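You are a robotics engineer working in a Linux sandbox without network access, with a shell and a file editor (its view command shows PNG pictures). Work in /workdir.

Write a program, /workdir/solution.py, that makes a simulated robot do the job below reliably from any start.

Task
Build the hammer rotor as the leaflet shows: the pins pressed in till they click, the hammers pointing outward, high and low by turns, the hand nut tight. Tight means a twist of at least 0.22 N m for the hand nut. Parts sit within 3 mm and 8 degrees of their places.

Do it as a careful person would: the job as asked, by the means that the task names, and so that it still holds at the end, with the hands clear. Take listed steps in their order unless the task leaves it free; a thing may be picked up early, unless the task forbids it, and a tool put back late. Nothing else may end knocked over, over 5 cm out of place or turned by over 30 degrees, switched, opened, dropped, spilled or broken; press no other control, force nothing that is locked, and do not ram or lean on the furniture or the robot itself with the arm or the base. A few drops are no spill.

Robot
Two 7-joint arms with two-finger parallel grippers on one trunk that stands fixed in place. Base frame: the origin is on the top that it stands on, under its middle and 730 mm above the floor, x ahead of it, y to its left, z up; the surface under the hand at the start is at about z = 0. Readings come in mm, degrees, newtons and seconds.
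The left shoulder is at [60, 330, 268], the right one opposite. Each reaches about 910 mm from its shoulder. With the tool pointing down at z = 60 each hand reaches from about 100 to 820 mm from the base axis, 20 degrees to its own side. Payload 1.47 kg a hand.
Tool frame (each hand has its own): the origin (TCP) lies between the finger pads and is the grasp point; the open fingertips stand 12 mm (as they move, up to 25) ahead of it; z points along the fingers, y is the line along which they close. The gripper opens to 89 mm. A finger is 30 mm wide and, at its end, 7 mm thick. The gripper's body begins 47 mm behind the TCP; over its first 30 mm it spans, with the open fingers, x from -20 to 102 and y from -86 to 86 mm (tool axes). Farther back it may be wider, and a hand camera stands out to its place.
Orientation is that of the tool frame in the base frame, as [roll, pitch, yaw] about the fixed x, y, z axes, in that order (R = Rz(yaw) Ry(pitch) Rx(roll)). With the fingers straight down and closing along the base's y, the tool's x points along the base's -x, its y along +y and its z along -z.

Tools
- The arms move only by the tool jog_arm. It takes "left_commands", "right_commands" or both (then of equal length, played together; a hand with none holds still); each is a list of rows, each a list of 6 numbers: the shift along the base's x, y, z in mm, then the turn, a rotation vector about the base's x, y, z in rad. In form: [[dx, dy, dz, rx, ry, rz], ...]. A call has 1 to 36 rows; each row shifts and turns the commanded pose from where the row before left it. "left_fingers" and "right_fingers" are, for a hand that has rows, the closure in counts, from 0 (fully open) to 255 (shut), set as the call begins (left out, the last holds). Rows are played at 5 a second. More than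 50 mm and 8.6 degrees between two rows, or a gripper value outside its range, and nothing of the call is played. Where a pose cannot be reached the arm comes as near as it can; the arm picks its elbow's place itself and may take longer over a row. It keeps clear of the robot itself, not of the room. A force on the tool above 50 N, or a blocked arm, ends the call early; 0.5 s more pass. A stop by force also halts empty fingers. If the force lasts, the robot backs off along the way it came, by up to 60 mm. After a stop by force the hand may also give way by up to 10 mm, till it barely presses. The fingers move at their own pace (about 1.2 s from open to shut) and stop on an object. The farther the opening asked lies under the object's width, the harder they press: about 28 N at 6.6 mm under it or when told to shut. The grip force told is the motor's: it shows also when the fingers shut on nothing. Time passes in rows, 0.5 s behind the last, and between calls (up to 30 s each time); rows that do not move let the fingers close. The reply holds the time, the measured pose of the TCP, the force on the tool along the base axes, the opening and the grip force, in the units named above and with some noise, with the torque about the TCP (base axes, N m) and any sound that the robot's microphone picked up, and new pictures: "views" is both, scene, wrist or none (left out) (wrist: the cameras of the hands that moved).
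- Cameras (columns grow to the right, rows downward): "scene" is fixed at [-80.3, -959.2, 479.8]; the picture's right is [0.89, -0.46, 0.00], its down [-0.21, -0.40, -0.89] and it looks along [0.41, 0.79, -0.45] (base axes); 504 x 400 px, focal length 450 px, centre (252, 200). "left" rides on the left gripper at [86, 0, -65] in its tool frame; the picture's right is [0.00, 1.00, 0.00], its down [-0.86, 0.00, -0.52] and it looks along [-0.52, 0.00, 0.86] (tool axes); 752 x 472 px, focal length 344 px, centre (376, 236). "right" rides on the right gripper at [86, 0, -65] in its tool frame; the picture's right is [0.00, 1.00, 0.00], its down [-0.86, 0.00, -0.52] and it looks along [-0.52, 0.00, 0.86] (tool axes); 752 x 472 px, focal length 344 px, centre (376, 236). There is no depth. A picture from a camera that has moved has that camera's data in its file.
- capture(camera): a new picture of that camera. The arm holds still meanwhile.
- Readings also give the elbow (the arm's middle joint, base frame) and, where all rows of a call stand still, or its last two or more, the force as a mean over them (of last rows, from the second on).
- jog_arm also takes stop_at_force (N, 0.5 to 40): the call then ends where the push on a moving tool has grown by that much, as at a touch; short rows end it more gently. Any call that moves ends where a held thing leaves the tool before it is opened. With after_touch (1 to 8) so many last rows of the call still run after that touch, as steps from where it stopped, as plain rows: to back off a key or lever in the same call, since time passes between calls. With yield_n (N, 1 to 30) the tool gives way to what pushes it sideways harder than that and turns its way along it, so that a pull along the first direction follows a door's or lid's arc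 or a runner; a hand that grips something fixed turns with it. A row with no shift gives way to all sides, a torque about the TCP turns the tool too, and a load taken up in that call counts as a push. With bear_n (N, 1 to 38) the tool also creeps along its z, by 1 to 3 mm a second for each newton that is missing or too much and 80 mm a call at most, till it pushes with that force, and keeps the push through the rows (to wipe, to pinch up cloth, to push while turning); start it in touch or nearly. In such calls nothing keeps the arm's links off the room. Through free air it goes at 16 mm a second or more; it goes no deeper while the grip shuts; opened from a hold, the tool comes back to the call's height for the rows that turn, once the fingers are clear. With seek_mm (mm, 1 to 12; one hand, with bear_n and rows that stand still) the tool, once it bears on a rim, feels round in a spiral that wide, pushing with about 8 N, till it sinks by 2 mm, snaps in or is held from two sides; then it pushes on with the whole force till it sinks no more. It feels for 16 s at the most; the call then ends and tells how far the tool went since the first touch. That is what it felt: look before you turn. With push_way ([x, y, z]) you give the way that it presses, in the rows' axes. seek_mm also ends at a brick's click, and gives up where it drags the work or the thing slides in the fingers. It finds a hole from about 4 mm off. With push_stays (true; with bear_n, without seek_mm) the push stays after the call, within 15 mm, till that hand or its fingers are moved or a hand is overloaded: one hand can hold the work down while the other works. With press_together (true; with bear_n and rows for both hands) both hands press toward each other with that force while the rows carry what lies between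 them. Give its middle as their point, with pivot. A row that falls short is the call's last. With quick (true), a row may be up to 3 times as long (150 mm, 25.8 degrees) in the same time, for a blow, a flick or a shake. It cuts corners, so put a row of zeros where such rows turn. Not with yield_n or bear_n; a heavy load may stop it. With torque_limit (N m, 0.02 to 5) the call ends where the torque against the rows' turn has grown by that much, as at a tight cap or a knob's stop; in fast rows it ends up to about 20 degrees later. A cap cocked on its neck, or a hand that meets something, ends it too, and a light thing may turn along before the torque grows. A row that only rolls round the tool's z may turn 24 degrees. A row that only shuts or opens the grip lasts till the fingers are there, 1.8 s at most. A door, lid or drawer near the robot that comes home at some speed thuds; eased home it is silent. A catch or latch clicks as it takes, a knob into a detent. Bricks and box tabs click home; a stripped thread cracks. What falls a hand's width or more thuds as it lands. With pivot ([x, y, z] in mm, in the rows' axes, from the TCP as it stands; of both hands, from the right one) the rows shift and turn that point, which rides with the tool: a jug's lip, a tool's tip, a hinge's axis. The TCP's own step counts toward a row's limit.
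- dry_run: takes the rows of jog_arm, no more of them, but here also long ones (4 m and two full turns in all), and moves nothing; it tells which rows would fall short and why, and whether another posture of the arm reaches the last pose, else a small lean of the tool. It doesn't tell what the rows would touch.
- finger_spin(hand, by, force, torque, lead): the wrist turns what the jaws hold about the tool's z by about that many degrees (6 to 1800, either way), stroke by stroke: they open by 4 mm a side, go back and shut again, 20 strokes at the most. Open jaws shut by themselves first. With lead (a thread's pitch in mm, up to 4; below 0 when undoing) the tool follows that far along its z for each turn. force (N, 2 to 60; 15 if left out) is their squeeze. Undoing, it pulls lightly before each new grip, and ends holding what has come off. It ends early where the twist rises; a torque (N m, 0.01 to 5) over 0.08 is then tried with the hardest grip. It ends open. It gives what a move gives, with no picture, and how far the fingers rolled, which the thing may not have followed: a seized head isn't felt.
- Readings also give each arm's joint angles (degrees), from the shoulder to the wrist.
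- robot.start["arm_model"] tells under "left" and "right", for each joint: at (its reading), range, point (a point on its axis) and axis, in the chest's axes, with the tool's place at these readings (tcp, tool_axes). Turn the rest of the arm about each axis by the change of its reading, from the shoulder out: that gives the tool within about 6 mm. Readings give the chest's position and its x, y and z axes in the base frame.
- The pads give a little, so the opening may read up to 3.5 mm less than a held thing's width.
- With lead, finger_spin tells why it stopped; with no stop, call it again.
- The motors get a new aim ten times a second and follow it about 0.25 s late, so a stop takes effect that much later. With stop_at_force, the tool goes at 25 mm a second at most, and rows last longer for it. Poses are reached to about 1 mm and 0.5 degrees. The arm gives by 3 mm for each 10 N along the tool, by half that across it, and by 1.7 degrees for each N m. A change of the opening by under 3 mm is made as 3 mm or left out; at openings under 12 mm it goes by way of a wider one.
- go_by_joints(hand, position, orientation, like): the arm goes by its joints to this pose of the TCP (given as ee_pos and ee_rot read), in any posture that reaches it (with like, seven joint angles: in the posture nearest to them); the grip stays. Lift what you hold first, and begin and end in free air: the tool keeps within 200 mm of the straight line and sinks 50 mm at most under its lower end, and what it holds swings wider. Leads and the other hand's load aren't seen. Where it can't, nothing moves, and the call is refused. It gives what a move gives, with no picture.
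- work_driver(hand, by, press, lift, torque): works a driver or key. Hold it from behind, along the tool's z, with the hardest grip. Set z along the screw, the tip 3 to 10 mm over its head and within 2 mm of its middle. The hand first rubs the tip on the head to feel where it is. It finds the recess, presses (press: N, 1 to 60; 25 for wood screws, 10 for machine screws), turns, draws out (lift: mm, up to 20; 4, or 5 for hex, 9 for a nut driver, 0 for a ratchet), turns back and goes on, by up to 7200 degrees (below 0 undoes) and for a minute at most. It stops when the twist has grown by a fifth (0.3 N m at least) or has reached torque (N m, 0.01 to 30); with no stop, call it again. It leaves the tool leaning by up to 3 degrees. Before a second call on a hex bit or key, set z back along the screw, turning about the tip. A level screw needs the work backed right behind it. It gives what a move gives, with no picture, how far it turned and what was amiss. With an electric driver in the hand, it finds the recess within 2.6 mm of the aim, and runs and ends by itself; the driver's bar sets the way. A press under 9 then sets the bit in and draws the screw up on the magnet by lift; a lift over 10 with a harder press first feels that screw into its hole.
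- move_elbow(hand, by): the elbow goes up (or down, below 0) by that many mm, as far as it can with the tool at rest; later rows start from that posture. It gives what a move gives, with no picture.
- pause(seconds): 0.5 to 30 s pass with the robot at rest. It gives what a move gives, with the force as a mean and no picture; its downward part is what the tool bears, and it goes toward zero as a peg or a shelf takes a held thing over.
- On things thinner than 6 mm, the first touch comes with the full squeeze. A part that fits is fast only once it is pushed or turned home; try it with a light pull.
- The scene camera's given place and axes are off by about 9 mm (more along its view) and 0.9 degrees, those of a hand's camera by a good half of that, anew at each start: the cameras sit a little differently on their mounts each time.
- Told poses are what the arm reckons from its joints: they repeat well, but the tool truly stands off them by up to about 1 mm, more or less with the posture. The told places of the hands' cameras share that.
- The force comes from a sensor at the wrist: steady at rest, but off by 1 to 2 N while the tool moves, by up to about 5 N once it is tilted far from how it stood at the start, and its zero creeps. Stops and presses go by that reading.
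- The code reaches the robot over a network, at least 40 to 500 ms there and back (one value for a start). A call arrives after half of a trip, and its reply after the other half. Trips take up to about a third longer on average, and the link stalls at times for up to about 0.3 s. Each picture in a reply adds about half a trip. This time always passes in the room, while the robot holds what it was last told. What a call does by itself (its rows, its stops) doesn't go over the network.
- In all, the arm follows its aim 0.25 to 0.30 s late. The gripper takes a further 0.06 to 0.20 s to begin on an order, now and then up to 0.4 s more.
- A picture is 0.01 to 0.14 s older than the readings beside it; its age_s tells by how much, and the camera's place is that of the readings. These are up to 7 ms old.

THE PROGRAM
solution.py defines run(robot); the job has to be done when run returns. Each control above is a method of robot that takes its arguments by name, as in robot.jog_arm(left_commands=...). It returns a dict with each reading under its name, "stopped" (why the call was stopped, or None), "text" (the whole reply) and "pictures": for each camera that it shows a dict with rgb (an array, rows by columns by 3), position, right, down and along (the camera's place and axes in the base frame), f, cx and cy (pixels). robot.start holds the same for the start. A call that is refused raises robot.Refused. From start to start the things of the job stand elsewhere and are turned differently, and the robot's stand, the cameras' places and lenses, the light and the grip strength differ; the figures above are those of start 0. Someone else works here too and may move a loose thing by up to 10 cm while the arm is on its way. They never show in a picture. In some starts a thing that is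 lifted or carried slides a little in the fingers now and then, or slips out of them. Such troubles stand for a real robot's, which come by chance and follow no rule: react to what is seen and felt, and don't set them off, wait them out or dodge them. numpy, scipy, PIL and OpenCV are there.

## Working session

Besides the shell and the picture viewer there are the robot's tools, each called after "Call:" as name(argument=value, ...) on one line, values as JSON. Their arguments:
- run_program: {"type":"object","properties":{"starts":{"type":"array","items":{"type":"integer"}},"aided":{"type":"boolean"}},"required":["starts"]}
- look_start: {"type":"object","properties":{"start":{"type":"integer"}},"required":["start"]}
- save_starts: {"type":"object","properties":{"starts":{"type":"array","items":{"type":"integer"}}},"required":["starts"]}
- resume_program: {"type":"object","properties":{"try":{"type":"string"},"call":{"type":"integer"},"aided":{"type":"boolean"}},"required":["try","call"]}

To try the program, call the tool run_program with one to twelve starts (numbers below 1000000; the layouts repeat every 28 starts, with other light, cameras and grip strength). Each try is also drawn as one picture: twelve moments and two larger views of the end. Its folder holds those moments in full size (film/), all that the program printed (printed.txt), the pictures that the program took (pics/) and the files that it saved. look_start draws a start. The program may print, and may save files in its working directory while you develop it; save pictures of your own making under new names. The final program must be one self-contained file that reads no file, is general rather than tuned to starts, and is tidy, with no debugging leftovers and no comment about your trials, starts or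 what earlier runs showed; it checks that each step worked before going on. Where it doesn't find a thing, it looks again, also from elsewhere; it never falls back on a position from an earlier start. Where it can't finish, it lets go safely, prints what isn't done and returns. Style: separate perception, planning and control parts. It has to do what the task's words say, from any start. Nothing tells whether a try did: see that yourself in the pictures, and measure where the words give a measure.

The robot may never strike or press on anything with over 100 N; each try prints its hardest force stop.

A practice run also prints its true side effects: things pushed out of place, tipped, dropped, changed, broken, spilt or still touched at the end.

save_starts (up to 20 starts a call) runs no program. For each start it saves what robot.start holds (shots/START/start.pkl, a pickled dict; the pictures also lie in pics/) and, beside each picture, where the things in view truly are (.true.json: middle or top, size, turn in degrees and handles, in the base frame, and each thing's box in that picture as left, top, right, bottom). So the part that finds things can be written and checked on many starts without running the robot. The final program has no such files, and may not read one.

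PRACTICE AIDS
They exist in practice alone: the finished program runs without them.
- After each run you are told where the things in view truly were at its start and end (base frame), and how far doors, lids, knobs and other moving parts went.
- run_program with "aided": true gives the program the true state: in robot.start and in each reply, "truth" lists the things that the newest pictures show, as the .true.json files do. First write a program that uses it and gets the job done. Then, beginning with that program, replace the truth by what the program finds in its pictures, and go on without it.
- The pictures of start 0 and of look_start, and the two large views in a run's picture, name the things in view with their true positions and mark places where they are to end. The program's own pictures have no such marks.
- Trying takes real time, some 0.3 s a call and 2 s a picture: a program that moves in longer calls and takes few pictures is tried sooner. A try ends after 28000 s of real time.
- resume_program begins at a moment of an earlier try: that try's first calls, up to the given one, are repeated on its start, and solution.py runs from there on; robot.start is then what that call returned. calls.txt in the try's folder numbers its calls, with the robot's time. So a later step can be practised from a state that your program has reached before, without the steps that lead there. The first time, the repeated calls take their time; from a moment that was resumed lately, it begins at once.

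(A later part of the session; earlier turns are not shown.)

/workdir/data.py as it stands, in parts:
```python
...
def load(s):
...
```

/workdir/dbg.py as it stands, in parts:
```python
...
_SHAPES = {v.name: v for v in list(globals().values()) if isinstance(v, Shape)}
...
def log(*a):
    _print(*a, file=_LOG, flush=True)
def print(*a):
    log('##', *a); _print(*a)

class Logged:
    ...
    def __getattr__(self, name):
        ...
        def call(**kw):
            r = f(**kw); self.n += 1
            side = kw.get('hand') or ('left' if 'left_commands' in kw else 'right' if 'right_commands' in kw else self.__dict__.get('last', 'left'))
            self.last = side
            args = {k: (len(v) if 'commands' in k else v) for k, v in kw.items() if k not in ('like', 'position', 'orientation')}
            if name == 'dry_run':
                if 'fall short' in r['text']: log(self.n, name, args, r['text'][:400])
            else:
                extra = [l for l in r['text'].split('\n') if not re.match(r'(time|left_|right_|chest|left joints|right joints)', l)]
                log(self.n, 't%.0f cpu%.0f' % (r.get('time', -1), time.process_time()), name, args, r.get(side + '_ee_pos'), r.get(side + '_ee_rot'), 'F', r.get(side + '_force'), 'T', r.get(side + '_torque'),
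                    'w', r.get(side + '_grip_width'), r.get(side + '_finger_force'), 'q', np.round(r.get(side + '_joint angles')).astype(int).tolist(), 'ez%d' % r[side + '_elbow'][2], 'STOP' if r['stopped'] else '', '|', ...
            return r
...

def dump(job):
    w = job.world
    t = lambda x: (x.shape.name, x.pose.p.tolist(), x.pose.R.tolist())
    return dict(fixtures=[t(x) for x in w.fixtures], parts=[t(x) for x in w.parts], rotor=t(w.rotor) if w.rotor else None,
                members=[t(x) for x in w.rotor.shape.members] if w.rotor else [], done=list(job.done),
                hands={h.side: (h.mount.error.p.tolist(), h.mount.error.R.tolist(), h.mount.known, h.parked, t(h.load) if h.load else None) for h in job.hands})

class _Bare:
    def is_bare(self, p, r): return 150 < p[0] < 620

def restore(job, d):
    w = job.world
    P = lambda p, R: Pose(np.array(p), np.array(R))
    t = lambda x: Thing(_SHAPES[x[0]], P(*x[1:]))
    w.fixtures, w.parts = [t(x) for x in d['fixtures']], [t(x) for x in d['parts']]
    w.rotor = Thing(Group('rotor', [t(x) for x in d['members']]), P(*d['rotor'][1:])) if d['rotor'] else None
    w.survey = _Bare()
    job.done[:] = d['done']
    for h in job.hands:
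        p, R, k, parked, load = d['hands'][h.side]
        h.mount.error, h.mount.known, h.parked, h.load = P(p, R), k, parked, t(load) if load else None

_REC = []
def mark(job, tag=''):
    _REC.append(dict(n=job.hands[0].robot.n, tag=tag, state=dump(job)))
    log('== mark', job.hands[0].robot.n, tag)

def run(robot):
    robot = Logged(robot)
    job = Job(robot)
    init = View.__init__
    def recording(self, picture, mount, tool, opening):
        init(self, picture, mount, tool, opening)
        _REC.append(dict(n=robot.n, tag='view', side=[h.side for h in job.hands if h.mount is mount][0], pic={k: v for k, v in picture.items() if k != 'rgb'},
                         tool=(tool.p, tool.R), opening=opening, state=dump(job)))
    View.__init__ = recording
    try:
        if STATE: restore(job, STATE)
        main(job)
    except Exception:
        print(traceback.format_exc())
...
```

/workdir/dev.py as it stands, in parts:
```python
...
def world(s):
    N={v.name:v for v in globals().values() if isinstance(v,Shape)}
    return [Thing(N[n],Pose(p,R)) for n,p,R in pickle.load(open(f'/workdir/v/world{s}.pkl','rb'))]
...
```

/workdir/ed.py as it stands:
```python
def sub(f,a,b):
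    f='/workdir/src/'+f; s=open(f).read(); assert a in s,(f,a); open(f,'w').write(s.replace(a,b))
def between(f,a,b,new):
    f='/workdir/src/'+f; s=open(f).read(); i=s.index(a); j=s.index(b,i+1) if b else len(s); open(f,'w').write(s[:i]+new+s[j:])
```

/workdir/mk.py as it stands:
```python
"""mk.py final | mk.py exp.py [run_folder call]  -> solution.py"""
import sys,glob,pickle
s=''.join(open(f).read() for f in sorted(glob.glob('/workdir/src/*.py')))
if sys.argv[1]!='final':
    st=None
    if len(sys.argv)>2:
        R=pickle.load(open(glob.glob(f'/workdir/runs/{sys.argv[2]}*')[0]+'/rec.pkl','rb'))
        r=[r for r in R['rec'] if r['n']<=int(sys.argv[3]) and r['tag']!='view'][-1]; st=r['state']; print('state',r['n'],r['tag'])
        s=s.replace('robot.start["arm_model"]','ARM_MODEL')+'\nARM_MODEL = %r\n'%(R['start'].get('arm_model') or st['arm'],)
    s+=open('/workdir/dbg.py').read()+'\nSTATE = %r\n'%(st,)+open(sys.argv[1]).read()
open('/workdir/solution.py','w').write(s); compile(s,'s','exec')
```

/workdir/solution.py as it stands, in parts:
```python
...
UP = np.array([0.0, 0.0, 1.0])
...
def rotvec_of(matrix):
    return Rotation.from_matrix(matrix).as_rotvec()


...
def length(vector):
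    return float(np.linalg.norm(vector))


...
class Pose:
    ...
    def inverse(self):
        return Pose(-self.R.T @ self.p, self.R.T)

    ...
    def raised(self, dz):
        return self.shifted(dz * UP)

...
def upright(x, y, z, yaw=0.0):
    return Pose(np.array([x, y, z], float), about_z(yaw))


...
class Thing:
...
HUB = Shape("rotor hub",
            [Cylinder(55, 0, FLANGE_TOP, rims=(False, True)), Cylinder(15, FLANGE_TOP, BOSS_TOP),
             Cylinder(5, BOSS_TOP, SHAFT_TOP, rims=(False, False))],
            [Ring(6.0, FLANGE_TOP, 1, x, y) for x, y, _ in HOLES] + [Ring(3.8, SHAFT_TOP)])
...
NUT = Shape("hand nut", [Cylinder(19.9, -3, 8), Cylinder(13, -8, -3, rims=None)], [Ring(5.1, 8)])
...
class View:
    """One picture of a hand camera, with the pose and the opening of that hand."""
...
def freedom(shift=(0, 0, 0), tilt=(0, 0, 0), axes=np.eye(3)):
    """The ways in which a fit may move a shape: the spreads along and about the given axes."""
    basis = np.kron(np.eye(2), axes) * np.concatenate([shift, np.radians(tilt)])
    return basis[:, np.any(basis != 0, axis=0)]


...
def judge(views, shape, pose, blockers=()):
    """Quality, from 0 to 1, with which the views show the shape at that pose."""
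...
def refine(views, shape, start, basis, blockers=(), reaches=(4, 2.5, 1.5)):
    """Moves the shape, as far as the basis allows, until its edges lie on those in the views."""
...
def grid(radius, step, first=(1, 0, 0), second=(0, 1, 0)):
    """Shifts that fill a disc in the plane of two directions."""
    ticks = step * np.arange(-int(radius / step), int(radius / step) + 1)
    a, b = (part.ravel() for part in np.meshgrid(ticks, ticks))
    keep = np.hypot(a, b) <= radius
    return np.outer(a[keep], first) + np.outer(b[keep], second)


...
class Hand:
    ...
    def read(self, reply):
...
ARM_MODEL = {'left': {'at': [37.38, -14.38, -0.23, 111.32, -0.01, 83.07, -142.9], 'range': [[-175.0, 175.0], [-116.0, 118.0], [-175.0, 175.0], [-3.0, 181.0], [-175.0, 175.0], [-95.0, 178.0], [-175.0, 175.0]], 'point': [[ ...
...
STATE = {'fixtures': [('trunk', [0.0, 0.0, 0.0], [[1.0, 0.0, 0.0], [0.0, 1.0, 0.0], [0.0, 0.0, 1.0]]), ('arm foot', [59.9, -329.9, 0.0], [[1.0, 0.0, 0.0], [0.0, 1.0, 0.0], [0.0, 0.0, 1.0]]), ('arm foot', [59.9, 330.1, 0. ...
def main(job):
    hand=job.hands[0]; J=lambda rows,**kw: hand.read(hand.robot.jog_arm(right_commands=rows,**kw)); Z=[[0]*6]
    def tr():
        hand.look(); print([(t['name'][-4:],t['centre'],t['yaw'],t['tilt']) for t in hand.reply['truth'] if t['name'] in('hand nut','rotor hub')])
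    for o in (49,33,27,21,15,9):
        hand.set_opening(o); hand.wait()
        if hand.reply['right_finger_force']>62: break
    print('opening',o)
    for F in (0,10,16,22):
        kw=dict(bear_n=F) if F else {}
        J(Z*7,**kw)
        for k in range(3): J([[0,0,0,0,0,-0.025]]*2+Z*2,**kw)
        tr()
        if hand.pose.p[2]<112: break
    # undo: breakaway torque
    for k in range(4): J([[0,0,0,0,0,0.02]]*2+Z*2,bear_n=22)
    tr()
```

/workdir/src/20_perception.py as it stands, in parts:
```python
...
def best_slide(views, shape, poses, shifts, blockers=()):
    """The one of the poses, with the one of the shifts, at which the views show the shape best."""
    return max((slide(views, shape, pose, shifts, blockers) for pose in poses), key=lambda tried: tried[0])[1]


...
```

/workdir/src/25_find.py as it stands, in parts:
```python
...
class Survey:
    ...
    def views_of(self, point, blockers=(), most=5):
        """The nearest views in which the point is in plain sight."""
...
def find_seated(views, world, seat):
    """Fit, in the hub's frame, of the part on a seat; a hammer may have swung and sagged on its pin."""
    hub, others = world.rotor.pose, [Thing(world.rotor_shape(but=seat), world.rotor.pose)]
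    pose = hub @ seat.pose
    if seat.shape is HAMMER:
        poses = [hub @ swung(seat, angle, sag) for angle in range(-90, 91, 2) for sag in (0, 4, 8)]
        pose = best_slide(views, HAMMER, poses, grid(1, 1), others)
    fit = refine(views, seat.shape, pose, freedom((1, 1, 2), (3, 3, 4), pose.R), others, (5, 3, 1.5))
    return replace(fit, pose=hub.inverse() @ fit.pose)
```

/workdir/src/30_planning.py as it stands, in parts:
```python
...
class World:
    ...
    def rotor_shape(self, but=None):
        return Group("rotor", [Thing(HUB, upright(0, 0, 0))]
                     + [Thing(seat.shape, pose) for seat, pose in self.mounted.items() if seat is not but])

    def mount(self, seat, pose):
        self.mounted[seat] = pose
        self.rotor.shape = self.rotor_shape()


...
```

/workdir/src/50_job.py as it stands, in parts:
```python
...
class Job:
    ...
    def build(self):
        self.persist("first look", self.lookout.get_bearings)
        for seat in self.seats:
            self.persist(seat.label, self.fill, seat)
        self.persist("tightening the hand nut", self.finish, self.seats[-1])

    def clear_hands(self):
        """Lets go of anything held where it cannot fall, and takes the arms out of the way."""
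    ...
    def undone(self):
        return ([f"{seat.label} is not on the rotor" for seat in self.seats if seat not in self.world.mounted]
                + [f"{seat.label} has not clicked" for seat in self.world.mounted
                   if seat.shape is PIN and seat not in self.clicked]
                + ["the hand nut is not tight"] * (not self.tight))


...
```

```bash
cd /workdir && python3 - <<'EOF'
from ed import *
sub('25_find.py','''    fit = refine(views, seat.shape, pose, freedom((1, 1, 2), (3, 3, 4), pose.R)''','''    elif seat.shape is NUT:
        pose = best_slide(views, NUT, [pose.raised(dz) for dz in np.arange(0, 12, 0.5)], grid(1, 1), others)
    fit = refine(views, seat.shape, pose, freedom((1, 1, 2), (3, 3, 4), pose.R)''')
s=open('dbg.py').read()
i=s.index('def dump(job)')
s=s[:i]+'''def dump(job):
    w = job.world
    t = lambda x: (x.shape.name, x.pose.p.tolist(), x.pose.R.tolist())
    return dict(fixtures=[t(x) for x in w.fixtures], parts=[t(x) for x in w.parts], rotor=t(w.rotor) if w.rotor else None,
                members=[t(x) for x in w.rotor.shape.members] if w.rotor else [],
                mounted={s.label: (p.p.tolist(), p.R.tolist()) for s, p in w.mounted.items()}, clicked=[s.label for s in job.clicked], tight=job.tight,
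                hands={h.side: (h.mount.error.p.tolist(), h.mount.error.R.tolist(), h.mount.known, h.parked, t(h.load) if h.load else None, h.load_width) for h in job.hands})

class _Bare:
    def is_bare(self, p, r): return 150 < p[0] < 620

def restore(job, d):
    w = job.world
    P = lambda p, R: Pose(np.array(p), np.array(R))
    t = lambda x: Thing(_SHAPES[x[0]], P(*x[1:]))
    w.fixtures, w.parts = [t(x) for x in d['fixtures']], [t(x) for x in d['parts']]
    S = {s.label: s for s in job.seats}
    w.mounted = {S[k]: P(*v) for k, v in d['mounted'].items()}
    w.rotor = Thing(w.rotor_shape(), P(*d['rotor'][1:])) if d['rotor'] else None
    w.survey = _Bare()
    job.clicked, job.tight = {S[k] for k in d['clicked']}, d['tight']
    for h in job.hands:
        p, R, k, parked, load, h.load_width = d['hands'][h.side]
        h.mount.error, h.mount.known, h.parked, h.load = P(p, R), k, parked, t(load) if load else None

_REC = []
_TRUTH = []
def mark(job, tag=''):
    _REC.append(dict(n=job.hands[0].robot.n, tag=tag, state=dump(job)))
    log('== mark', job.hands[0].robot.n, tag, 'cpu%.0f wall%.0f' % (time.process_time(), time.time() - _T0))
_T0 = time.time()

def spy(name, after, owner=None):
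    f = getattr(owner, name) if owner else globals()[name]
    def g(*a, **k):
        r = f(*a, **k)
        try: after(r, *a, **k)
        except Exception: log(traceback.format_exc())
        return r
    setattr(owner, name, g) if owner else globals().__setitem__(name, g)
def _d(a, b): return '%s %s' % ((a.p - b.p).round(1), np.degrees(rotvec_of(a.R @ b.R.T)).round(1))
def _q(f): return 'q%.2f n%d' % (f.quality, f.points)
def _true(name, p):
    c = [t for t in _TRUTH if t['name'].endswith(name)]
    if not c: return ''
    t = min(c, key=lambda t: length(np.array(t['centre']) - p))
    return 'TRUE-est %s y%s T%s' % ((np.array(t['centre']) - p).round(1), t.get('yaw'), t.get('tilt'))
spy('track', lambda r, v, t, *a, **k: log('  # track', t.shape.name, _d(r.pose, t.pose), _q(r), _true('hub' if t.shape.name == 'rotor' else t.shape.name, r.pose.p + 53 * UP * (t.shape.name == 'rotor'))))
spy('find_load', lambda r, v, l, *a: log('  # load', _d(r.pose, l.pose), _q(r), _true(l.shape.name, (v.tool @ r.pose).p)))
spy('find_seated', lambda r, v, w, s: log('  # seated', s.label, _d(s.pose.inverse() @ r.pose, upright(0, 0, 0)), _q(r)))
spy('find_rotor', lambda r, s, t: log('  # find_rotor', _d(r.pose, t.pose), _q(r)))
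spy('find_hub', lambda r, v: log('  # find_hub', r and r.p))
spy('calibrate', lambda r, v, g: log('  # calibrate', len(v), r and _d(r, g), v[0].mount.error.p, [round(judge([x], HUB, r or g).quality, 2) for x in v]))
spy('find_parts', lambda r, s, sh, fx, o, wanted, th=False: log('  # parts', sh.name, wanted, th, *['%s T%d %s;' % (p.pose.p.round(), p.pose.tilt, _q(judge(s.views_of(p.pose.p, fx), sh, p.pose, fx + o))) for p in r]))
spy('read_table', lambda r, lo, v: log('  # fixtures', [(t.shape.name, t.pose.p.round().tolist(), round(t.pose.yaw)) for t in lo.world.fixtures[3:]]), Lookout)
spy('go_to_part', lambda r, j, s: log('  # plan', s.label, r[0].side, r[1].pose.p.round(), 'T%d' % r[1].pose.tilt, 'direct' if r[3] else 'RESTAGE', 'lean%d' % r[2].tool.tilt, r[2].inhand.p, 'cost%.1f' % r[2].cost), Job)
spy('lower_onto', lambda r, h, t, e, n: log('  # lowered', r, (h.pose.p - t.p).round(1), 'entry', round(e, 1)))
spy('persist', lambda r, j, label, *a: mark(j, 'done ' + label), Job)
spy('fetch', lambda r, j, s: mark(j, 'holding ' + s.label), Job)
spy('set_down', lambda r, j, h: mark(j, 'set down'), Job)
_recover = Job.recover
def _rec(job): mark(job, 'recover'); _recover(job)
Job.recover = _rec

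def run(robot):
    robot = Logged(robot)
    robot.n = OFFSET
    job = Job(robot)
    init = View.__init__
    def recording(self, picture, mount, tool, opening):
        init(self, picture, mount, tool, opening)
        _REC.append(dict(n=robot.n, tag='view', side=[h.side for h in job.hands if h.mount is mount][0], pic={k: v for k, v in picture.items() if k != 'rgb'},
                         tool=(tool.p, tool.R), opening=opening, state=dump(job), truth=list(_TRUTH)))
    View.__init__ = recording
    try:
        if STATE:
            restore(job, STATE); job.lookout.get_bearings = lambda: None
        main(job)
    except Exception:
        print(traceback.format_exc())
    mark(job, 'end')
    import resource; log('maxrss', resource.getrusage(resource.RUSAGE_SELF).ru_maxrss // 1024)
    pickle.dump(dict(rec=_REC, start={**{k: v for k, v in robot.start.items() if k != 'pictures'}, 'arm_model': ARM_MODEL or robot.start['arm_model']}), open('rec.pkl', 'wb'))
'''
s=s.replace("r = f(**kw); self.n += 1","r = f(**kw); self.n += 1\n            if r.get('pictures') and 'truth' in r: _TRUTH[:] = r['truth']")
open('dbg.py','w').write(s)
open('mk.py','w').write('''"""mk.py final | mk.py exp.py [run_folder call]  -> solution.py"""
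import sys,glob,pickle
s=''.join(open(f).read() for f in sorted(glob.glob('/workdir/src/*.py')))
if sys.argv[1]!='final':
    st=arm=None; off=0
    if len(sys.argv)>2:
        R=pickle.load(open(glob.glob(f'/workdir/runs/{sys.argv[2]}*')[0]+'/rec.pkl','rb')); off=int(sys.argv[3])
        r=[r for r in R['rec'] if r['n']<=off][-1]; st=r['state']; print('state',r['n'],r['tag']); arm=R['start']['arm_model']
        s=s.replace('robot.start["arm_model"]','ARM_MODEL')
    s+=open('/workdir/dbg.py').read()+'\\nSTATE = %r\\nARM_MODEL = %r\\nOFFSET = %d\\n'%(st,arm,off)+open(sys.argv[1]).read()
open('/workdir/solution.py','w').write(s); compile(s,'s','exec')
''')
open('full.py','w').write('''def main(job):
    try:
        job.build(); print('built')
    except Mishap as m:
        print(m, job.undone())
    job.clear_hands()
''')
EOF
python3 mk.py full.py && python3 -m pyflakes solution.py 2>&1 | head; tail -5 runs/014_start0/printed.txt
```

```text
python3.13: No module named pyflakes
  placed [-0.67 -0.04 -0.55] [ 0.15 -1.56  3.6 ] 0.63 69
hand nut right hover [ 0.74 -0.1   0.  ] 0.73 89
  held [-2.39  0.    2.03] [ 0.07 -1.04  0.01] 0.68 88
  rotor [ 0.32 -0.16  0.  ] 0.17 0.53 484
  rest [-0.5  -0.47  9.  ] False
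```

Call:
run_program(starts=[1,2,5], aided=true)

```text
start 1: the program ran to its end; ended at 1147 s after 580 calls; force stops 0; side effects: none; picture: runs/019_start1/film.png
truly, at the start (base frame, mm): rotor hub middle [364.0, -111.0, 53.0], turned 111.0 degrees; short spacer middle [288.0, 176.0, 13.0], turned -45.0 degrees; long spacer middle [394.0, 297.0, 23.0], turned 137.0 degrees; long spacer middle [416.0, 141.0, 23.0], turned 174.0 degrees; short spacer middle [293.0, 376.0, 10.0], turned -146.0 degrees; short spacer middle [184.0, 151.0, 5.0], turned 163.0 degrees; long spacer middle [488.0, 190.0, 23.0], turned -143.0 degrees; long spacer middle [508.0, 245.0, 23.0], turned 145.0 degrees; short spacer middle [203.0, 338.0, 10.0], turned -86.0 degrees; rotor disc middle [366.0, -269.0, 20.0], turned 111.0 degrees; rotor washer middle [356.0, -421.0, 17.0], turned -87.0 degrees; hammer pin middle [450.0, 334.0, 43.0], turned -90.0 degrees; hammer pin middle [450.0, 278.0, 43.0], turned -90.0 degrees; hammer pin middle [450.0, 222.0, 43.0], turned -90.0 degrees; hammer pin middle [450.0, 166.0, 43.0], turned -90.0 degrees; hand nut middle [480.0, -434.0, 16.0], turned 19.0 degrees
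truly, at the end (base frame, mm): rotor hub middle [364.0, -111.0, 53.0], turned 111.0 degrees; short spacer middle [348.0, -72.0, 23.0], turned -74.0 degrees; mill hammer middle [342.0, -55.0, 31.0], turned 112.0 degrees; long spacer middle [379.0, -150.0, 54.0], turned 77.0 degrees; long spacer middle [402.0, -96.0, 33.0], turned 158.0 degrees; mill hammer middle [385.0, -166.0, 31.0], turned -69.0 degrees; short spacer middle [402.0, -95.0, 62.0], turned 142.0 degrees; mill hammer middle [419.0, -89.0, 51.0], turned 21.0 degrees; long spacer middle [325.0, -126.0, 33.0], turned 73.0 degrees; long spacer middle [348.0, -72.0, 54.0], turned -114.0 degrees; mill hammer middle [308.0, -133.0, 51.0], turned 22.0 degrees; short spacer middle [203.0, 338.0, 10.0], turned -86.0 degrees; rotor disc middle [366.0, -269.0, 20.0], turned 111.0 degrees; rotor washer middle [356.0, -421.0, 17.0], turned -87.0 degrees; hammer pin middle [379.0, -150.0, 41.0], turned -149.0 degrees; hammer pin middle [325.0, -126.0, 41.0], turned 136.0 degrees
upper spacer 3: no short spacer can be reached
upper spacer 3: the fingers met something on their way in
upper spacer 3: the fingers met something on their way in
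upper spacer 3: the fingers met something on their way in
upper spacer 3: the fingers met something on their way in
Gave up at: upper spacer 3 ['upper spacer 3 is not on the rotor', 'rotor disc is not on the rotor', 'washer is not on the rotor', 'hand nut is not on the rotor', 'the hand nut is not tight']

start 2: the program ran to its end; ended at 1882 s after 846 calls; force stops 0; side effects: none; picture: runs/019_start2/film.png
truly, at the start (base frame, mm): rotor hub middle [406.0, -124.0, 53.0], turned 84.0 degrees; mill hammer middle [274.0, -333.0, 19.0], turned 4.0 degrees; long spacer middle [388.0, 284.0, 23.0], turned -176.0 degrees; long spacer middle [543.0, 289.0, 10.0], turned 90.0 degrees; mill hammer middle [278.0, -388.0, 19.0], turned 1.0 degrees; mill hammer middle [282.0, -444.0, 19.0], turned 2.0 degrees; long spacer middle [365.0, 338.0, 10.0], turned 12.0 degrees; long spacer middle [489.0, 218.0, 23.0], turned -27.0 degrees; mill hammer middle [286.0, -500.0, 19.0], turned 6.0 degrees; short spacer middle [296.0, 301.0, 13.0], turned -160.0 degrees; rotor disc middle [394.0, -293.0, 20.0], turned 135.0 degrees; rotor washer middle [394.0, -479.0, 17.0], turned -86.0 degrees; hammer pin middle [450.0, 284.0, 43.0], turned -90.0 degrees; hammer pin middle [450.0, 228.0, 43.0], turned -90.0 degrees; hammer pin middle [450.0, 172.0, 43.0], turned -90.0 degrees; hammer pin middle [450.0, 116.0, 43.0], turned -90.0 degrees
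truly, at the end (base frame, mm): rotor hub middle [407.0, -124.0, 53.0], turned 83.0 degrees; short spacer middle [82.0, 233.0, 5.0], turned -12.0 degrees; mill hammer middle [348.0, -117.0, 31.0], turned -7.0 degrees; long spacer middle [403.0, -165.0, 33.0], turned -109.0 degrees; long spacer middle [366.0, -119.0, 54.0], turned 108.0 degrees; mill hammer middle [467.0, -131.0, 30.0], turned 171.0 degrees; short spacer middle [413.0, -83.0, 62.0], turned -161.0 degrees; short spacer middle [366.0, -119.0, 23.0], turned -32.0 degrees; mill hammer middle [415.0, -65.0, 51.0], turned 83.0 degrees; long spacer middle [450.0, -128.0, 54.0], turned 140.0 degrees; long spacer middle [413.0, -83.0, 33.0], turned 64.0 degrees; mill hammer middle [401.0, -184.0, 51.0], turned -97.0 degrees; short spacer middle [448.0, -129.0, 23.0], turned 179.0 degrees; rotor disc middle [394.0, -293.0, 20.0], turned 135.0 degrees; rotor washer middle [394.0, -479.0, 17.0], turned -86.0 degrees; hammer pin middle [449.0, -128.0, 41.0], turned -117.0 degrees
lower spacer 3: the left arm did not arrive: stopped in row 11 (left hand): the held thing left the tool; the commanded pose is now the measured one
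lower spacer 3: the long spacer did not come up in the fingers
lower spacer 3: the long spacer did not come up in the fingers
upper spacer 3: no short spacer can be reached
upper spacer 3: no short spacer can be reached
upper spacer 3: no short spacer can be reached
upper spacer 3: no short spacer can be reached
upper spacer 3: no short spacer can be reached
Gave up at: upper spacer 3 ['upper spacer 3 is not on the rotor', 'rotor disc is not on the rotor', 'washer is not on the rotor', 'hand nut is not on the rotor', 'the hand nut is not tight']

start 5: the program ran to its end; ended at 944 s after 485 calls; force stops 0; side effects: none; picture: runs/019_start5/film.png
truly, at the start (base frame, mm): rotor hub middle [336.0, -295.0, 53.0], turned -178.0 degrees; short spacer middle [269.0, 179.0, 9.0], turned 23.0 degrees; mill hammer middle [225.0, -495.0, 19.0], turned 10.0 degrees; long spacer middle [504.0, -11.0, 23.0], turned -73.0 degrees; long spacer middle [416.0, 154.0, 23.0], turned -137.0 degrees; mill hammer middle [235.0, -550.0, 19.0], turned 7.0 degrees; short spacer middle [210.0, 87.0, 10.0], turned 113.0 degrees; short spacer middle [178.0, -64.0, 5.0], turned -57.0 degrees; mill hammer middle [244.0, -606.0, 19.0], turned 8.0 degrees; long spacer middle [504.0, 73.0, 23.0], turned -134.0 degrees; long spacer middle [339.0, -95.0, 10.0], turned -5.0 degrees; mill hammer middle [254.0, -661.0, 19.0], turned 12.0 degrees; short spacer middle [225.0, 154.0, 13.0], turned 64.0 degrees; rotor disc middle [344.0, -452.0, 20.0], turned -109.0 degrees; rotor washer middle [360.0, -628.0, 17.0], turned -80.0 degrees; hammer pin middle [450.0, 134.0, 43.0], turned -90.0 degrees
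truly, at the end (base frame, mm): rotor hub middle [336.0, -295.0, 53.0], turned -178.0 degrees; short spacer middle [276.0, 195.0, 10.0], turned 27.0 degrees; mill hammer middle [225.0, -495.0, 19.0], turned 10.0 degrees; long spacer middle [506.0, -7.0, 23.0], turned -77.0 degrees; long spacer middle [427.0, 162.0, 23.0], turned -140.0 degrees; mill hammer middle [235.0, -550.0, 19.0], turned 7.0 degrees; short spacer middle [212.0, 90.0, 9.0], turned 124.0 degrees; short spacer middle [178.0, -64.0, 5.0], turned -57.0 degrees; mill hammer middle [244.0, -606.0, 19.0], turned 8.0 degrees; long spacer middle [515.0, 68.0, 23.0], turned -139.0 degrees; long spacer middle [339.0, -95.0, 10.0], turned -5.0 degrees; mill hammer middle [254.0, -661.0, 19.0], turned 12.0 degrees; short spacer middle [237.0, 174.0, 13.0], turned 61.0 degrees; rotor disc middle [344.0, -452.0, 20.0], turned -109.0 degrees; rotor washer middle [360.0, -628.0, 17.0], turned -80.0 degrees; hammer pin middle [295.0, -298.0, 42.0], turned 2.0 degrees
pin 3: the right arm did not arrive: stopped in row 5 (right hand): the held thing left the tool; the commanded pose is now the measured one
pin 4: the fingers closed to 0 mm instead of 10 mm
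pin 4: no pin can be reached
pin 4: the pin is not where it was
pin 4: the fingers closed to 0 mm instead of 70 mm
pin 4: the pin is not where it was
Gave up at: pin 4 ['pin 4 is not on the rotor', 'lower spacer 2 is not on the rotor', 'lower spacer 4 is not on the rotor', 'lower spacer 1 is not on the rotor', 'lower spacer 3 is not on the rotor', 'hammer 2 is not on the rotor', 'hammer 4 is not on the rotor', 'hammer 1 is not on the rotor', 'hammer 3 is not on the rotor', 'upper spacer 2 is not on the rotor', 'upper spacer 4 is not on the rotor', 'upper spacer 1 is not on the rotor', 'upper spacer 3 is not on the rotor', 'rotor disc is not on the rotor', 'washer is not on the rotor', 'hand nut is not on the rotor', 'the hand nut is not tight']
```

```bash
cd /workdir; for s in 1 2 5; do tail -2 runs/019_start$s/log.txt; done; ls -la --time-style=full-iso runs/019_start*/film.png; ./lg 019_start1 | grep -E "^( +#|##|==)" | cut -c1-190 | grep -v "holding"| head -170
```

```text
== mark 580 end cpu177 wall1437
maxrss 861
== mark 846 end cpu367 wall2312
maxrss 996
== mark 485 end cpu286 wall1252
maxrss 1111
-rw-r--r-- 1 agent agent 1236846 1970-01-01 00:00:00.000000000 +0000 runs/019_start1/film.png
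-rw-r--r-- 1 agent agent 1375684 1970-01-01 00:00:00.000000000 +0000 runs/019_start2/film.png
-rw-r--r-- 1 agent agent 1330290 1970-01-01 00:00:00.000000000 +0000 runs/019_start5/film.png
  # find_hub [ 367.57 -112.07    0.  ]
  # calibrate 5 [-4.3  0.9  0. ] [0.  0.  0.1] [-1.87 -0.75  1.34] [0.59 0.62 0.71 0.68 0.69]
  # calibrate 5 [ 0.  -0.3  0. ] [ 0.   0.  -0.1] [-1.52  5.29 -2.67] [0.73 0.72 0.78 0.75 0.71]
  # track rotor [-0.3 -0.2  0. ] [ 0.   0.  -0.2] q0.68 n959 TRUE-est [1.  0.6 0. ] y111.0 T0
  # find_rotor [-0.1 -0.3  0. ] [ 0.   0.  -0.1] q0.72 n872
  # parts rotor disc 1 False [ 365. -270.   20.] T0 q0.69 n1607;
  # parts hammer 4 False [ 239. -273.   19.] T0 q0.73 n675; [ 241. -329.   19.] T0 q0.73 n631; [ 243. -385.   19.] T0 q0.69 n675; [ 246. -441.   19.] T0 q0.69 n675;
  # parts washer 1 False [ 355. -422.   17.] T0 q0.81 n390;
  # parts hand nut 1 False [ 480. -434.   16.] T0 q0.85 n455;
  # parts pin 4 False [449. 333.  43.] T0 q0.55 n390; [450. 278.  43.] T0 q0.51 n390; [449. 222.  43.] T0 q0.48 n390; [450. 166.  43.] T0 q0.46 n390;
  # parts short spacer 4 False [288. 176.  13.] T0 q0.77 n330; [184. 151.   5.] T0 q0.72 n331; [292. 376.  10.] T35 q0.68 n332; [291. 376.   6.] T14 q0.54 n312;
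  # parts long spacer 4 False [394. 297.  23.] T0 q0.80 n409; [487. 190.  23.] T0 q0.80 n409; [415. 141.  23.] T0 q0.79 n409; [508. 245.  23.] T0 q0.79 n407;
  # fixtures [(board [365.0 249.0 0.0] 0) (sockets [365.0 249.0 0.0] 0) (board [334.0 -354.0 0.0] 2) (rails [334.0 -354.0 0.0] 2) (pedestal [334.0 -354.0 0.0] 2) (leaflet [547.0 -67.0 0.0] -
== mark 86 done first look wall178
  # plan pin 1 left [450. 166.  43.] T0 direct lean0 [ 0.    0.   32.04] cost0.0
  # track pin [0.2 0.1 0. ] [ 0.  0. -0.] q0.68 n78 TRUE-est [0.1 0.2 0. ] y-90.0 T0
  # load [0. 0. 0.] [0. 0. 0.] q0.53 n95 TRUE-est [  47.6  375.  -114.2] y-90.0 T0
  # track rotor [0.1 0.7 0. ] [0.  0.  0.2] q0.67 n273 TRUE-est [0.7 0.  0. ] y111.0 T0
  # lowered True [0.2 0.5 0.4] entry 10.0
  # track rotor [-0.1  0.1  0. ] [ 0.   0.  -0.1] q0.65 n224 TRUE-est [ 0.8 -0.1  0. ] y111.0 T0
  # seated pin 1 [ 0.4 -0.3  1.2] [ 0.5  0.7 -0. ] q0.66 n82
== mark 103 done pin 1 wall243
  # plan pin 2 left [449. 222.  43.] T0 direct lean0 [ 0.    0.   32.04] cost0.0
  # track pin [-0.1  0.2  0. ] [ 0.  0. -0.] q0.67 n78 TRUE-est [0.6 0.1 0. ] y-90.0 T0
  # load [0. 0. 0.] [0. 0. 0.] q0.66 n95 TRUE-est [ 102.2  350.  -114.5] y-90.0 T0
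  # track rotor [0.2 0.1 0. ] [ 0.   0.  -0.4] q0.69 n391 TRUE-est [ 0.7 -0.2  0. ] y111.0 T0
  # lowered True [-0.4 -1.1 -2.1] entry 10.0
  # track rotor [0.2 0.1 0. ] [ 0.   0.  -0.2] q0.71 n326 TRUE-est [ 0.5 -0.4  0. ] y111.0 T0
  # seated pin 2 [-0.1  0.   1.3] [ 0.1 -0.2  0. ] q0.77 n82
== mark 118 done pin 2 wall282
  # plan pin 3 left [450. 278.  43.] T0 direct lean0 [ 0.    0.   32.04] cost0.0
  # track pin [ 0.  -0.2  0. ] [0. 0. 0.] q0.58 n78 TRUE-est [0.1 0.5 0. ] y-90.0 T0
  # load [0. 0. 0.] [0. 0. 0.] q0.63 n95 TRUE-est [-0.1 -0.2 -0. ] y136.0 T0
  # track rotor [-0.3 -0.5  0. ] [0.  0.  0.3] q0.65 n372 TRUE-est [0.8 0.2 0. ] y111.0 T0
  # lowered True [0.4 0.5 0.1] entry 10.0
  # track rotor [-0.1  0.2  0. ] [0.  0.  0.1] q0.70 n259 TRUE-est [ 0.9 -0.   0. ] y111.0 T0
  # seated pin 3 [0.1 0.6 1.1] [-0.3  0.2  0. ] q0.80 n82
== mark 134 done pin 3 wall327
  # plan pin 4 left [449. 333.  43.] T0 direct lean0 [ 0.    0.   32.04] cost0.0
  # track pin [0.6 0.2 0. ] [0. 0. 0.] q0.65 n78 TRUE-est [0.3 0.3 0. ] y-90.0 T0
  # load [0. 0. 0.] [0. 0. 0.] q0.63 n95 TRUE-est [0.3 0.1 0.2] y-150.0 T0
  # track rotor [ 0.3 -0.1  0. ] [0.  0.  0.3] q0.58 n422 TRUE-est [0.6 0.1 0. ] y111.0 T0
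  # lowered True [-0.   0.3  1.8] entry 10.0
  # track rotor [0.  0.4 0. ] [ 0.   0.  -0.2] q0.67 n343 TRUE-est [ 0.6 -0.3  0. ] y111.0 T0
  # seated pin 4 [ 0.5  0.2 -1.7] [-0.3  0.4 -0. ] q0.63 n80
== mark 149 done pin 4 wall366
  # plan lower spacer 2 left [288. 176.  13.] T0 direct lean0 [ 0.    0.   22.18] cost0.0
  # track short spacer [ 0.3 -0.3  0. ] [ 0.  0. -0.] q0.84 n65 TRUE-est [0.2 0.6 0. ] y-45.0 T0
  # load [0. 0. 0.] [0. 0. 0.] q0.60 n65 TRUE-est [-0.1 -0.  -0.1] y-74.0 T0
  # track rotor [-0.2 -0.5  0. ] [0.  0.  0.2] q0.59 n603 TRUE-est [0.8 0.2 0. ] y111.0 T0
  # lowered True [-0.  -0.4 -0.1] entry 58.0
  # track rotor [-0.  -0.1  0. ] [0.  0.  0.1] q0.59 n581 TRUE-est [0.8 0.3 0. ] y111.0 T0
  # seated lower spacer 2 [-0.2  0.6 -0.2] [ 0.1 -0.  -0. ] q0.65 n40
== mark 163 done lower spacer 2 wall401
  # plan lower spacer 4 right [184. 151.   5.] T0 direct lean0 [ 0.    0.   22.18] cost0.0
  # track short spacer [0.7 0.  0. ] [ 0.  0. -0.] q0.90 n65 TRUE-est [-0.4  0.1  0. ] y163.0 T0
  # load [0. 0. 0.] [0. 0. 0.] q0.65 n65 TRUE-est [ 0.4  0.4 -0.1] y32.0 T1
  # track rotor [0.4 0.2 0. ] [ 0.   0.  -0.2] q0.61 n400 TRUE-est [0.4 0.2 0. ] y111.0 T0
  # lowered True [-0.   0.2 -0.3] entry 58.0
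  # track rotor [-0.1  0.2  0. ] [0.  0.  0.2] q0.66 n413 TRUE-est [ 0.4 -0.   0. ] y111.0 T0
  # seated lower spacer 4 [ 0.4  0.3 -0.1] [-0.6  0.3  0. ] q0.73 n55
== mark 179 done lower spacer 4 wall449
  # plan lower spacer 1 left [415. 141.  23.] T0 direct lean0 [ 0.    0.   23.18] cost0.0
  # track long spacer [ 0.7 -0.   0. ] [ 0.   0.  -0.8] q0.84 n82 TRUE-est [0.1 0.2 0. ] y174.0 T0
  # load [0. 0. 0.] [0. 0. 0.] q0.69 n82 TRUE-est [-0.4  0.4 -0.4] y159.0 T0
  # track rotor [-0.4 -0.2  0. ] [0.  0.  0.1] q0.58 n446 TRUE-est [0.8 0.2 0. ] y111.0 T0
  # lowered True [ 0.3 -0.3 -0. ] entry 58.0
  # track rotor [0.2 0.2 0. ] [0.  0.  0.3] q0.57 n465 TRUE-est [0.6 0.  0. ] y111.0 T0
  # seated lower spacer 1 [-0.6  0.2 -0.7] [ 0.4  1.6 -0. ] q0.64 n64
== mark 195 done lower spacer 1 wall491
  # plan lower spacer 3 left [487. 190.  23.] T0 direct lean0 [ 0.    0.   23.18] cost0.0
  # track long spacer [0.8 0.1 0. ] [ 0.   0.  -0.1] q0.85 n81 TRUE-est [-0.2  0.3  0. ] y-143.0 T0
  # load [-0.8 -0.2 -2.2] [-0.2  0.7  0. ] q0.63 n73 TRUE-est [-0.2  0.1  0.3] y72.0 T0
  # track rotor [-0.2  0.   0. ] [0.  0.  0.2] q0.67 n473 TRUE-est [ 0.8 -0.   0. ] y111.0 T0
  # lowered True [ 0.3 -0.6 -0.7] entry 58.0
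  # track rotor [-0.2 -0.4  0. ] [0.  0.  0.4] q0.61 n463 TRUE-est [1.  0.4 0. ] y111.0 T0
  # seated lower spacer 3 [-0.1 -0.4 -0.9] [-0.1 -0.1  0. ] q0.82 n66
== mark 210 done lower spacer 3 wall539
  # plan hammer 2 right [ 239. -273.   19.] T0 direct lean12 [ 8.21  0.   20.63] cost5.6
  # track hammer [0.4 0.8 0. ] [0. 0. 0.] q0.65 n112 TRUE-est [-0.   0.1  0. ] y3.0 T0
  # load [0. 0. 0.] [0. 0. 0.] q0.81 n112 TRUE-est [-0.2 -0.1  0.6] y112.0 T0
  # track rotor [0.2 0.  0. ] [ 0.   0.  -0.5] q0.63 n434 TRUE-est [0.9 0.3 0. ] y111.0 T0
  # lowered True [ 0.8  0.7 -0.2] entry 48.0
  # track rotor [ 0.3 -0.1  0. ] [ 0.   0.  -0.1] q0.69 n371 TRUE-est [0.6 0.4 0. ] y111.0 T0
  # seated hammer 2 [ 0.3 -0.2 -0.6] [-0.6  8.9  0.4] q0.80 n102
  # seated hammer 2 [ 0.3 -0.2 -0.6] [-0.6  8.9  0.4] q0.80 n102
== mark 226 done hammer 2 wall593
  # plan hammer 4 right [ 241. -329.   19.] T0 direct lean12 [ 8.21  0.   20.63] cost5.4
  # track hammer [0.4 0.7 0. ] [0.  0.  0.1] q0.68 n112 TRUE-est [0.5 0.  0. ] y0.0 T0
  # load [0. 0. 0.] [0. 0. 0.] q0.73 n112 TRUE-est [-0.2  1.1 -1.3] y-68.0 T3
  # track rotor [-0.2 -0.3  0. ] [0.  0.  0.4] q0.65 n442 TRUE-est [0.8 0.7 0. ] y111.0 T0
  # lowered True [0.4 0.5 0.6] entry 48.0
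  # track rotor [0.2 0.6 0. ] [ 0.   0.  -0.3] q0.67 n402 TRUE-est [0.6 0.1 0. ] y111.0 T0
  # seated hammer 4 [-0.1  0.2 -1.1] [0.2 8.5 0.9] q0.69 n102
  # seated hammer 2 [ 0.1 -0.3 -1.9] [-0.5  8.2  0.2] q0.81 n27
  # seated hammer 4 [-0.1  0.2 -1.1] [0.2 8.5 0.9] q0.69 n102
== mark 240 done hammer 4 wall639
  # plan hammer 1 right [ 243. -385.   19.] T0 direct lean12 [ 8.21 -0.   20.63] cost5.4
  # track hammer [0.3 0.8 0. ] [0.  0.  0.1] q0.67 n112 TRUE-est [ 0.3 -0.1  0. ] y1.0 T0
  # load [0. 0. 0.] [0. 0. 0.] q0.59 n112 TRUE-est [ 0.4  0.3 -0.2] y21.0 T0
  # track rotor [-0.2  0.3  0. ] [ 0.   0.  -0.1] q0.64 n601 TRUE-est [ 0.8 -0.2  0. ] y111.0 T0
  # lowered True [-0.2 -0.1  0.2] entry 28.0
  # track rotor [ 0.4 -0.1  0. ] [ 0.  0. -0.] q0.61 n566 TRUE-est [ 0.3 -0.1  0. ] y111.0 T0
  # seated hammer 1 [-0.5  0.4 -1.4] [-0.2  8.7  0.1] q0.73 n102
  # seated hammer 2 [ 0.2  1.2 -2.5] [-1.8  8.5  0.5] q0.74 n117
  # seated hammer 4 [-0.1 -0.4 -1.8] [-0.6  7.9  1.2] q0.68 n123
  # seated hammer 1 [-0.5  0.4 -1.4] [-0.2  8.7  0.1] q0.73 n102
== mark 254 done hammer 1 wall688
  # plan hammer 3 right [ 246. -441.   19.] T0 direct lean0 [-9.   -0.   22.59] cost0.0
  # track hammer [0.5 1.  0. ] [ 0.   0.  -0.1] q0.72 n112 TRUE-est [-0.4 -0.2  0. ] y4.0 T0
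  # load [0. 0. 0.] [0. 0. 0.] q0.63 n112 TRUE-est [0.3 0.4 0.5] y21.0 T0
  # track rotor [-0.3  0.1  0. ] [0.  0.  0.2] q0.59 n768 TRUE-est [ 0.6 -0.1  0. ] y111.0 T0
  # lowered True [ 0.6  0.2 -0.2] entry 28.0
  # track rotor [ 0.1 -0.2  0. ] [ 0.  0. -0.] q0.62 n695 TRUE-est [0.5 0.  0. ] y111.0 T0
  # seated hammer 3 [-0.   0.  -2.8] [0.7 8.2 0.2] q0.78 n106
  # seated hammer 2 [ 0.5  0.7 -3.5] [ 6.6  7.5 -0.2] q0.72 n123
  # seated hammer 4 [-0.6  0.2 -0.6] [-0.6  8.7  0.4] q0.76 n123
  # seated hammer 1 [-0.6  0.2  0.1] [ 0.1  2.  -0.1] q0.73 n33
  # seated hammer 3 [-0.   0.  -2.8] [0.7 8.2 0.2] q0.78 n106
== mark 268 done hammer 3 wall738
  # plan upper spacer 2 left [508. 245.  23.] T0 direct lean0 [ 0.    0.   23.18] cost0.0
  # track long spacer [ 0.5 -0.1  0. ] [0.  0.  0.2] q0.78 n82 TRUE-est [-0.2  0.5  0. ] y145.0 T0
  # load [0. 0. 0.] [0. 0. 0.] q0.65 n81 TRUE-est [-0.3 -0.2 -0.2] y-115.0 T0
  # track rotor [-0.1  0.5  0. ] [ 0.  0. -0.] q0.59 n754 TRUE-est [ 0.6 -0.4  0. ] y111.0 T0
  # lowered True [-0.1  0.1  0.2] entry 40.0
  # track rotor [-0.1  0.   0. ] [0.  0.  0.1] q0.60 n673 TRUE-est [ 0.6 -0.4  0. ] y111.0 T0
  # seated upper spacer 2 [0.2 0.5 2. ] [-0.3  1.4  0. ] q0.67 n75
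  # seated hammer 2 [-0.2  0.1 -3.8] [-1.2  8.8  0.4] q0.66 n104
  # seated hammer 4 [0.9 0.2 0. ] [-0.1  0.2  3.3] q0.48 n16
  # seated hammer 1 [-0.3 -0.3 -2.1] [-1.9  8.7  0.1] q0.79 n125
  # seated hammer 3 [ 0.4 -0.6 -1. ] [-0.5  5.  -1.8] q0.61 n56
== mark 284 done upper spacer 2 wall788
  # plan upper spacer 4 left [394. 297.  23.] T0 direct lean0 [ 0.    0.   23.18] cost0.0
  # track long spacer [0.6 0.1 0. ] [0.  0.  0.1] q0.83 n81 TRUE-est [-0.2  0.2  0. ] y137.0 T0
  # load [0. 0. 0.] [0. 0. 0.] q0.66 n81 TRUE-est [-0.3  0.6  1.8] y77.0 T0
  # track rotor [-0.1 -0.3  0. ] [ 0.  0. -0.] q0.57 n712 TRUE-est [ 0.7 -0.1  0. ] y111.0 T0
  # lowered True [ 0.3  0.1 -1.3] entry 40.0
  # track rotor [-0.2  0.1  0. ] [0. 0. 0.] q0.57 n659 TRUE-est [ 0.9 -0.2  0. ] y111.0 T0
  # seated upper spacer 4 [-0.3  0.8  1.3] [1.3 2.2 0. ] q0.60 n74
  # seated hammer 2 [ 1.2  0.1 -2.9] [0.7 7.8 3.4] q0.74 n45
  # seated hammer 4 [ 0.6 -0.2 -0.4] [ 0.1 10.7 -0.5] q0.72 n83
  # seated hammer 1 [ 0.   0.  -2.3] [-1.1  9.5 -0.1] q0.71 n106
  # seated hammer 3 [-0.1 -0.6 -2.4] [ 1.4  8.7 -0.2] q0.72 n97
== mark 298 done upper spacer 4 wall844
  # plan upper spacer 1 left [292. 376.  10.] T35 direct lean35 [ 7.    0.   22.18] cost4.5
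  # track short spacer [0.9 0.8 0. ] [ 0.  -0.  -0.7] q0.80 n55 TRUE-est [ 0.2 -0.8  0.3] y-146.0 T35
  # load [ 0.2  0.  -0.1] [ 0.2  4.  -0. ] q0.66 n66 TRUE-est [-0.1 -0.4 -0.3] y142.0 T1
  # track rotor [0.5 0.1 0. ] [ 0.  0. -0.] q0.50 n836 TRUE-est [ 0.4 -0.3  0. ] y111.0 T0
  # lowered True [ 0.1 -0.4  0.2] entry 20.0
  # track rotor [-0.   0.3  0. ] [ 0.   0.  -0.1] q0.51 n858 TRUE-est [ 0.4 -0.5  0. ] y111.0 T0
  # seated upper spacer 1 [-0.2  0.2  0.7] [1.6 7.2 0.1] q0.63 n59
  # seated hammer 2 [ 0.3  0.6 -2.5] [-2.4  8.7  0.5] q0.69 n105
  # seated hammer 4 [-0.8 -0.3 -1.4] [-0.3  5.7  2. ] q0.65 n106
  # seated hammer 1 [-0.3 -0.1 -0.8] [ 0.5  5.6 -0.1] q0.72 n85
  # seated hammer 3 [ 0.2 -0.9 -1.8] [-0.6  8.4 -1.1] q0.54 n66
== mark 312 done upper spacer 1 wall891
## upper spacer 3: no short spacer can be reached
== mark 312 recover wall891
  # track rotor [-0.3 -0.4  0. ] [0. 0. 0.] q0.54 n2872 TRUE-est [ 0.7 -0.1  0. ] y111.0 T0
  # find_rotor [-0.3 -0.4  0. ] [0. 0. 0.] q0.54 n2872
  # parts rotor disc 1 False [ 365. -270.   20.] T0 q0.65 n1528;
  # parts washer 1 False [ 355. -422.   17.] T0 q0.75 n390;
  # parts hand nut 1 False [ 479. -434.   16.] T0 q0.80 n453;
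  # parts short spacer 1 False [202. 338.  10.] T84 q0.53 n292;
  # fixtures [(board [365.0 249.0 0.0] 0) (sockets [365.0 249.0 0.0] 0) (board [333.0 -354.0 0.0] 2) (rails [333.0 -354.0 0.0] 2) (pedestal [333.0 -354.0 0.0] 2) (leaflet [547.0 -66.0 0.0] -
  # plan upper spacer 3 left [202. 338.  10.] T84 RESTAGE lean35 [ 5.2   0.   22.15] cost8.1
  # track short spacer [ 0.9 -0.2  0. ] [-0.  -0.  -4.2] q0.70 n61 TRUE-est [-0.1  0.3  0.2] y-86.0 T90
## upper spacer 3: the fingers met something on their way in
== mark 377 recover wall1031
  # track rotor [-0.2 -0.6  0. ] [0.  0.  0.1] q0.57 n3220 TRUE-est [0.9 0.5 0. ] y111.0 T0
```

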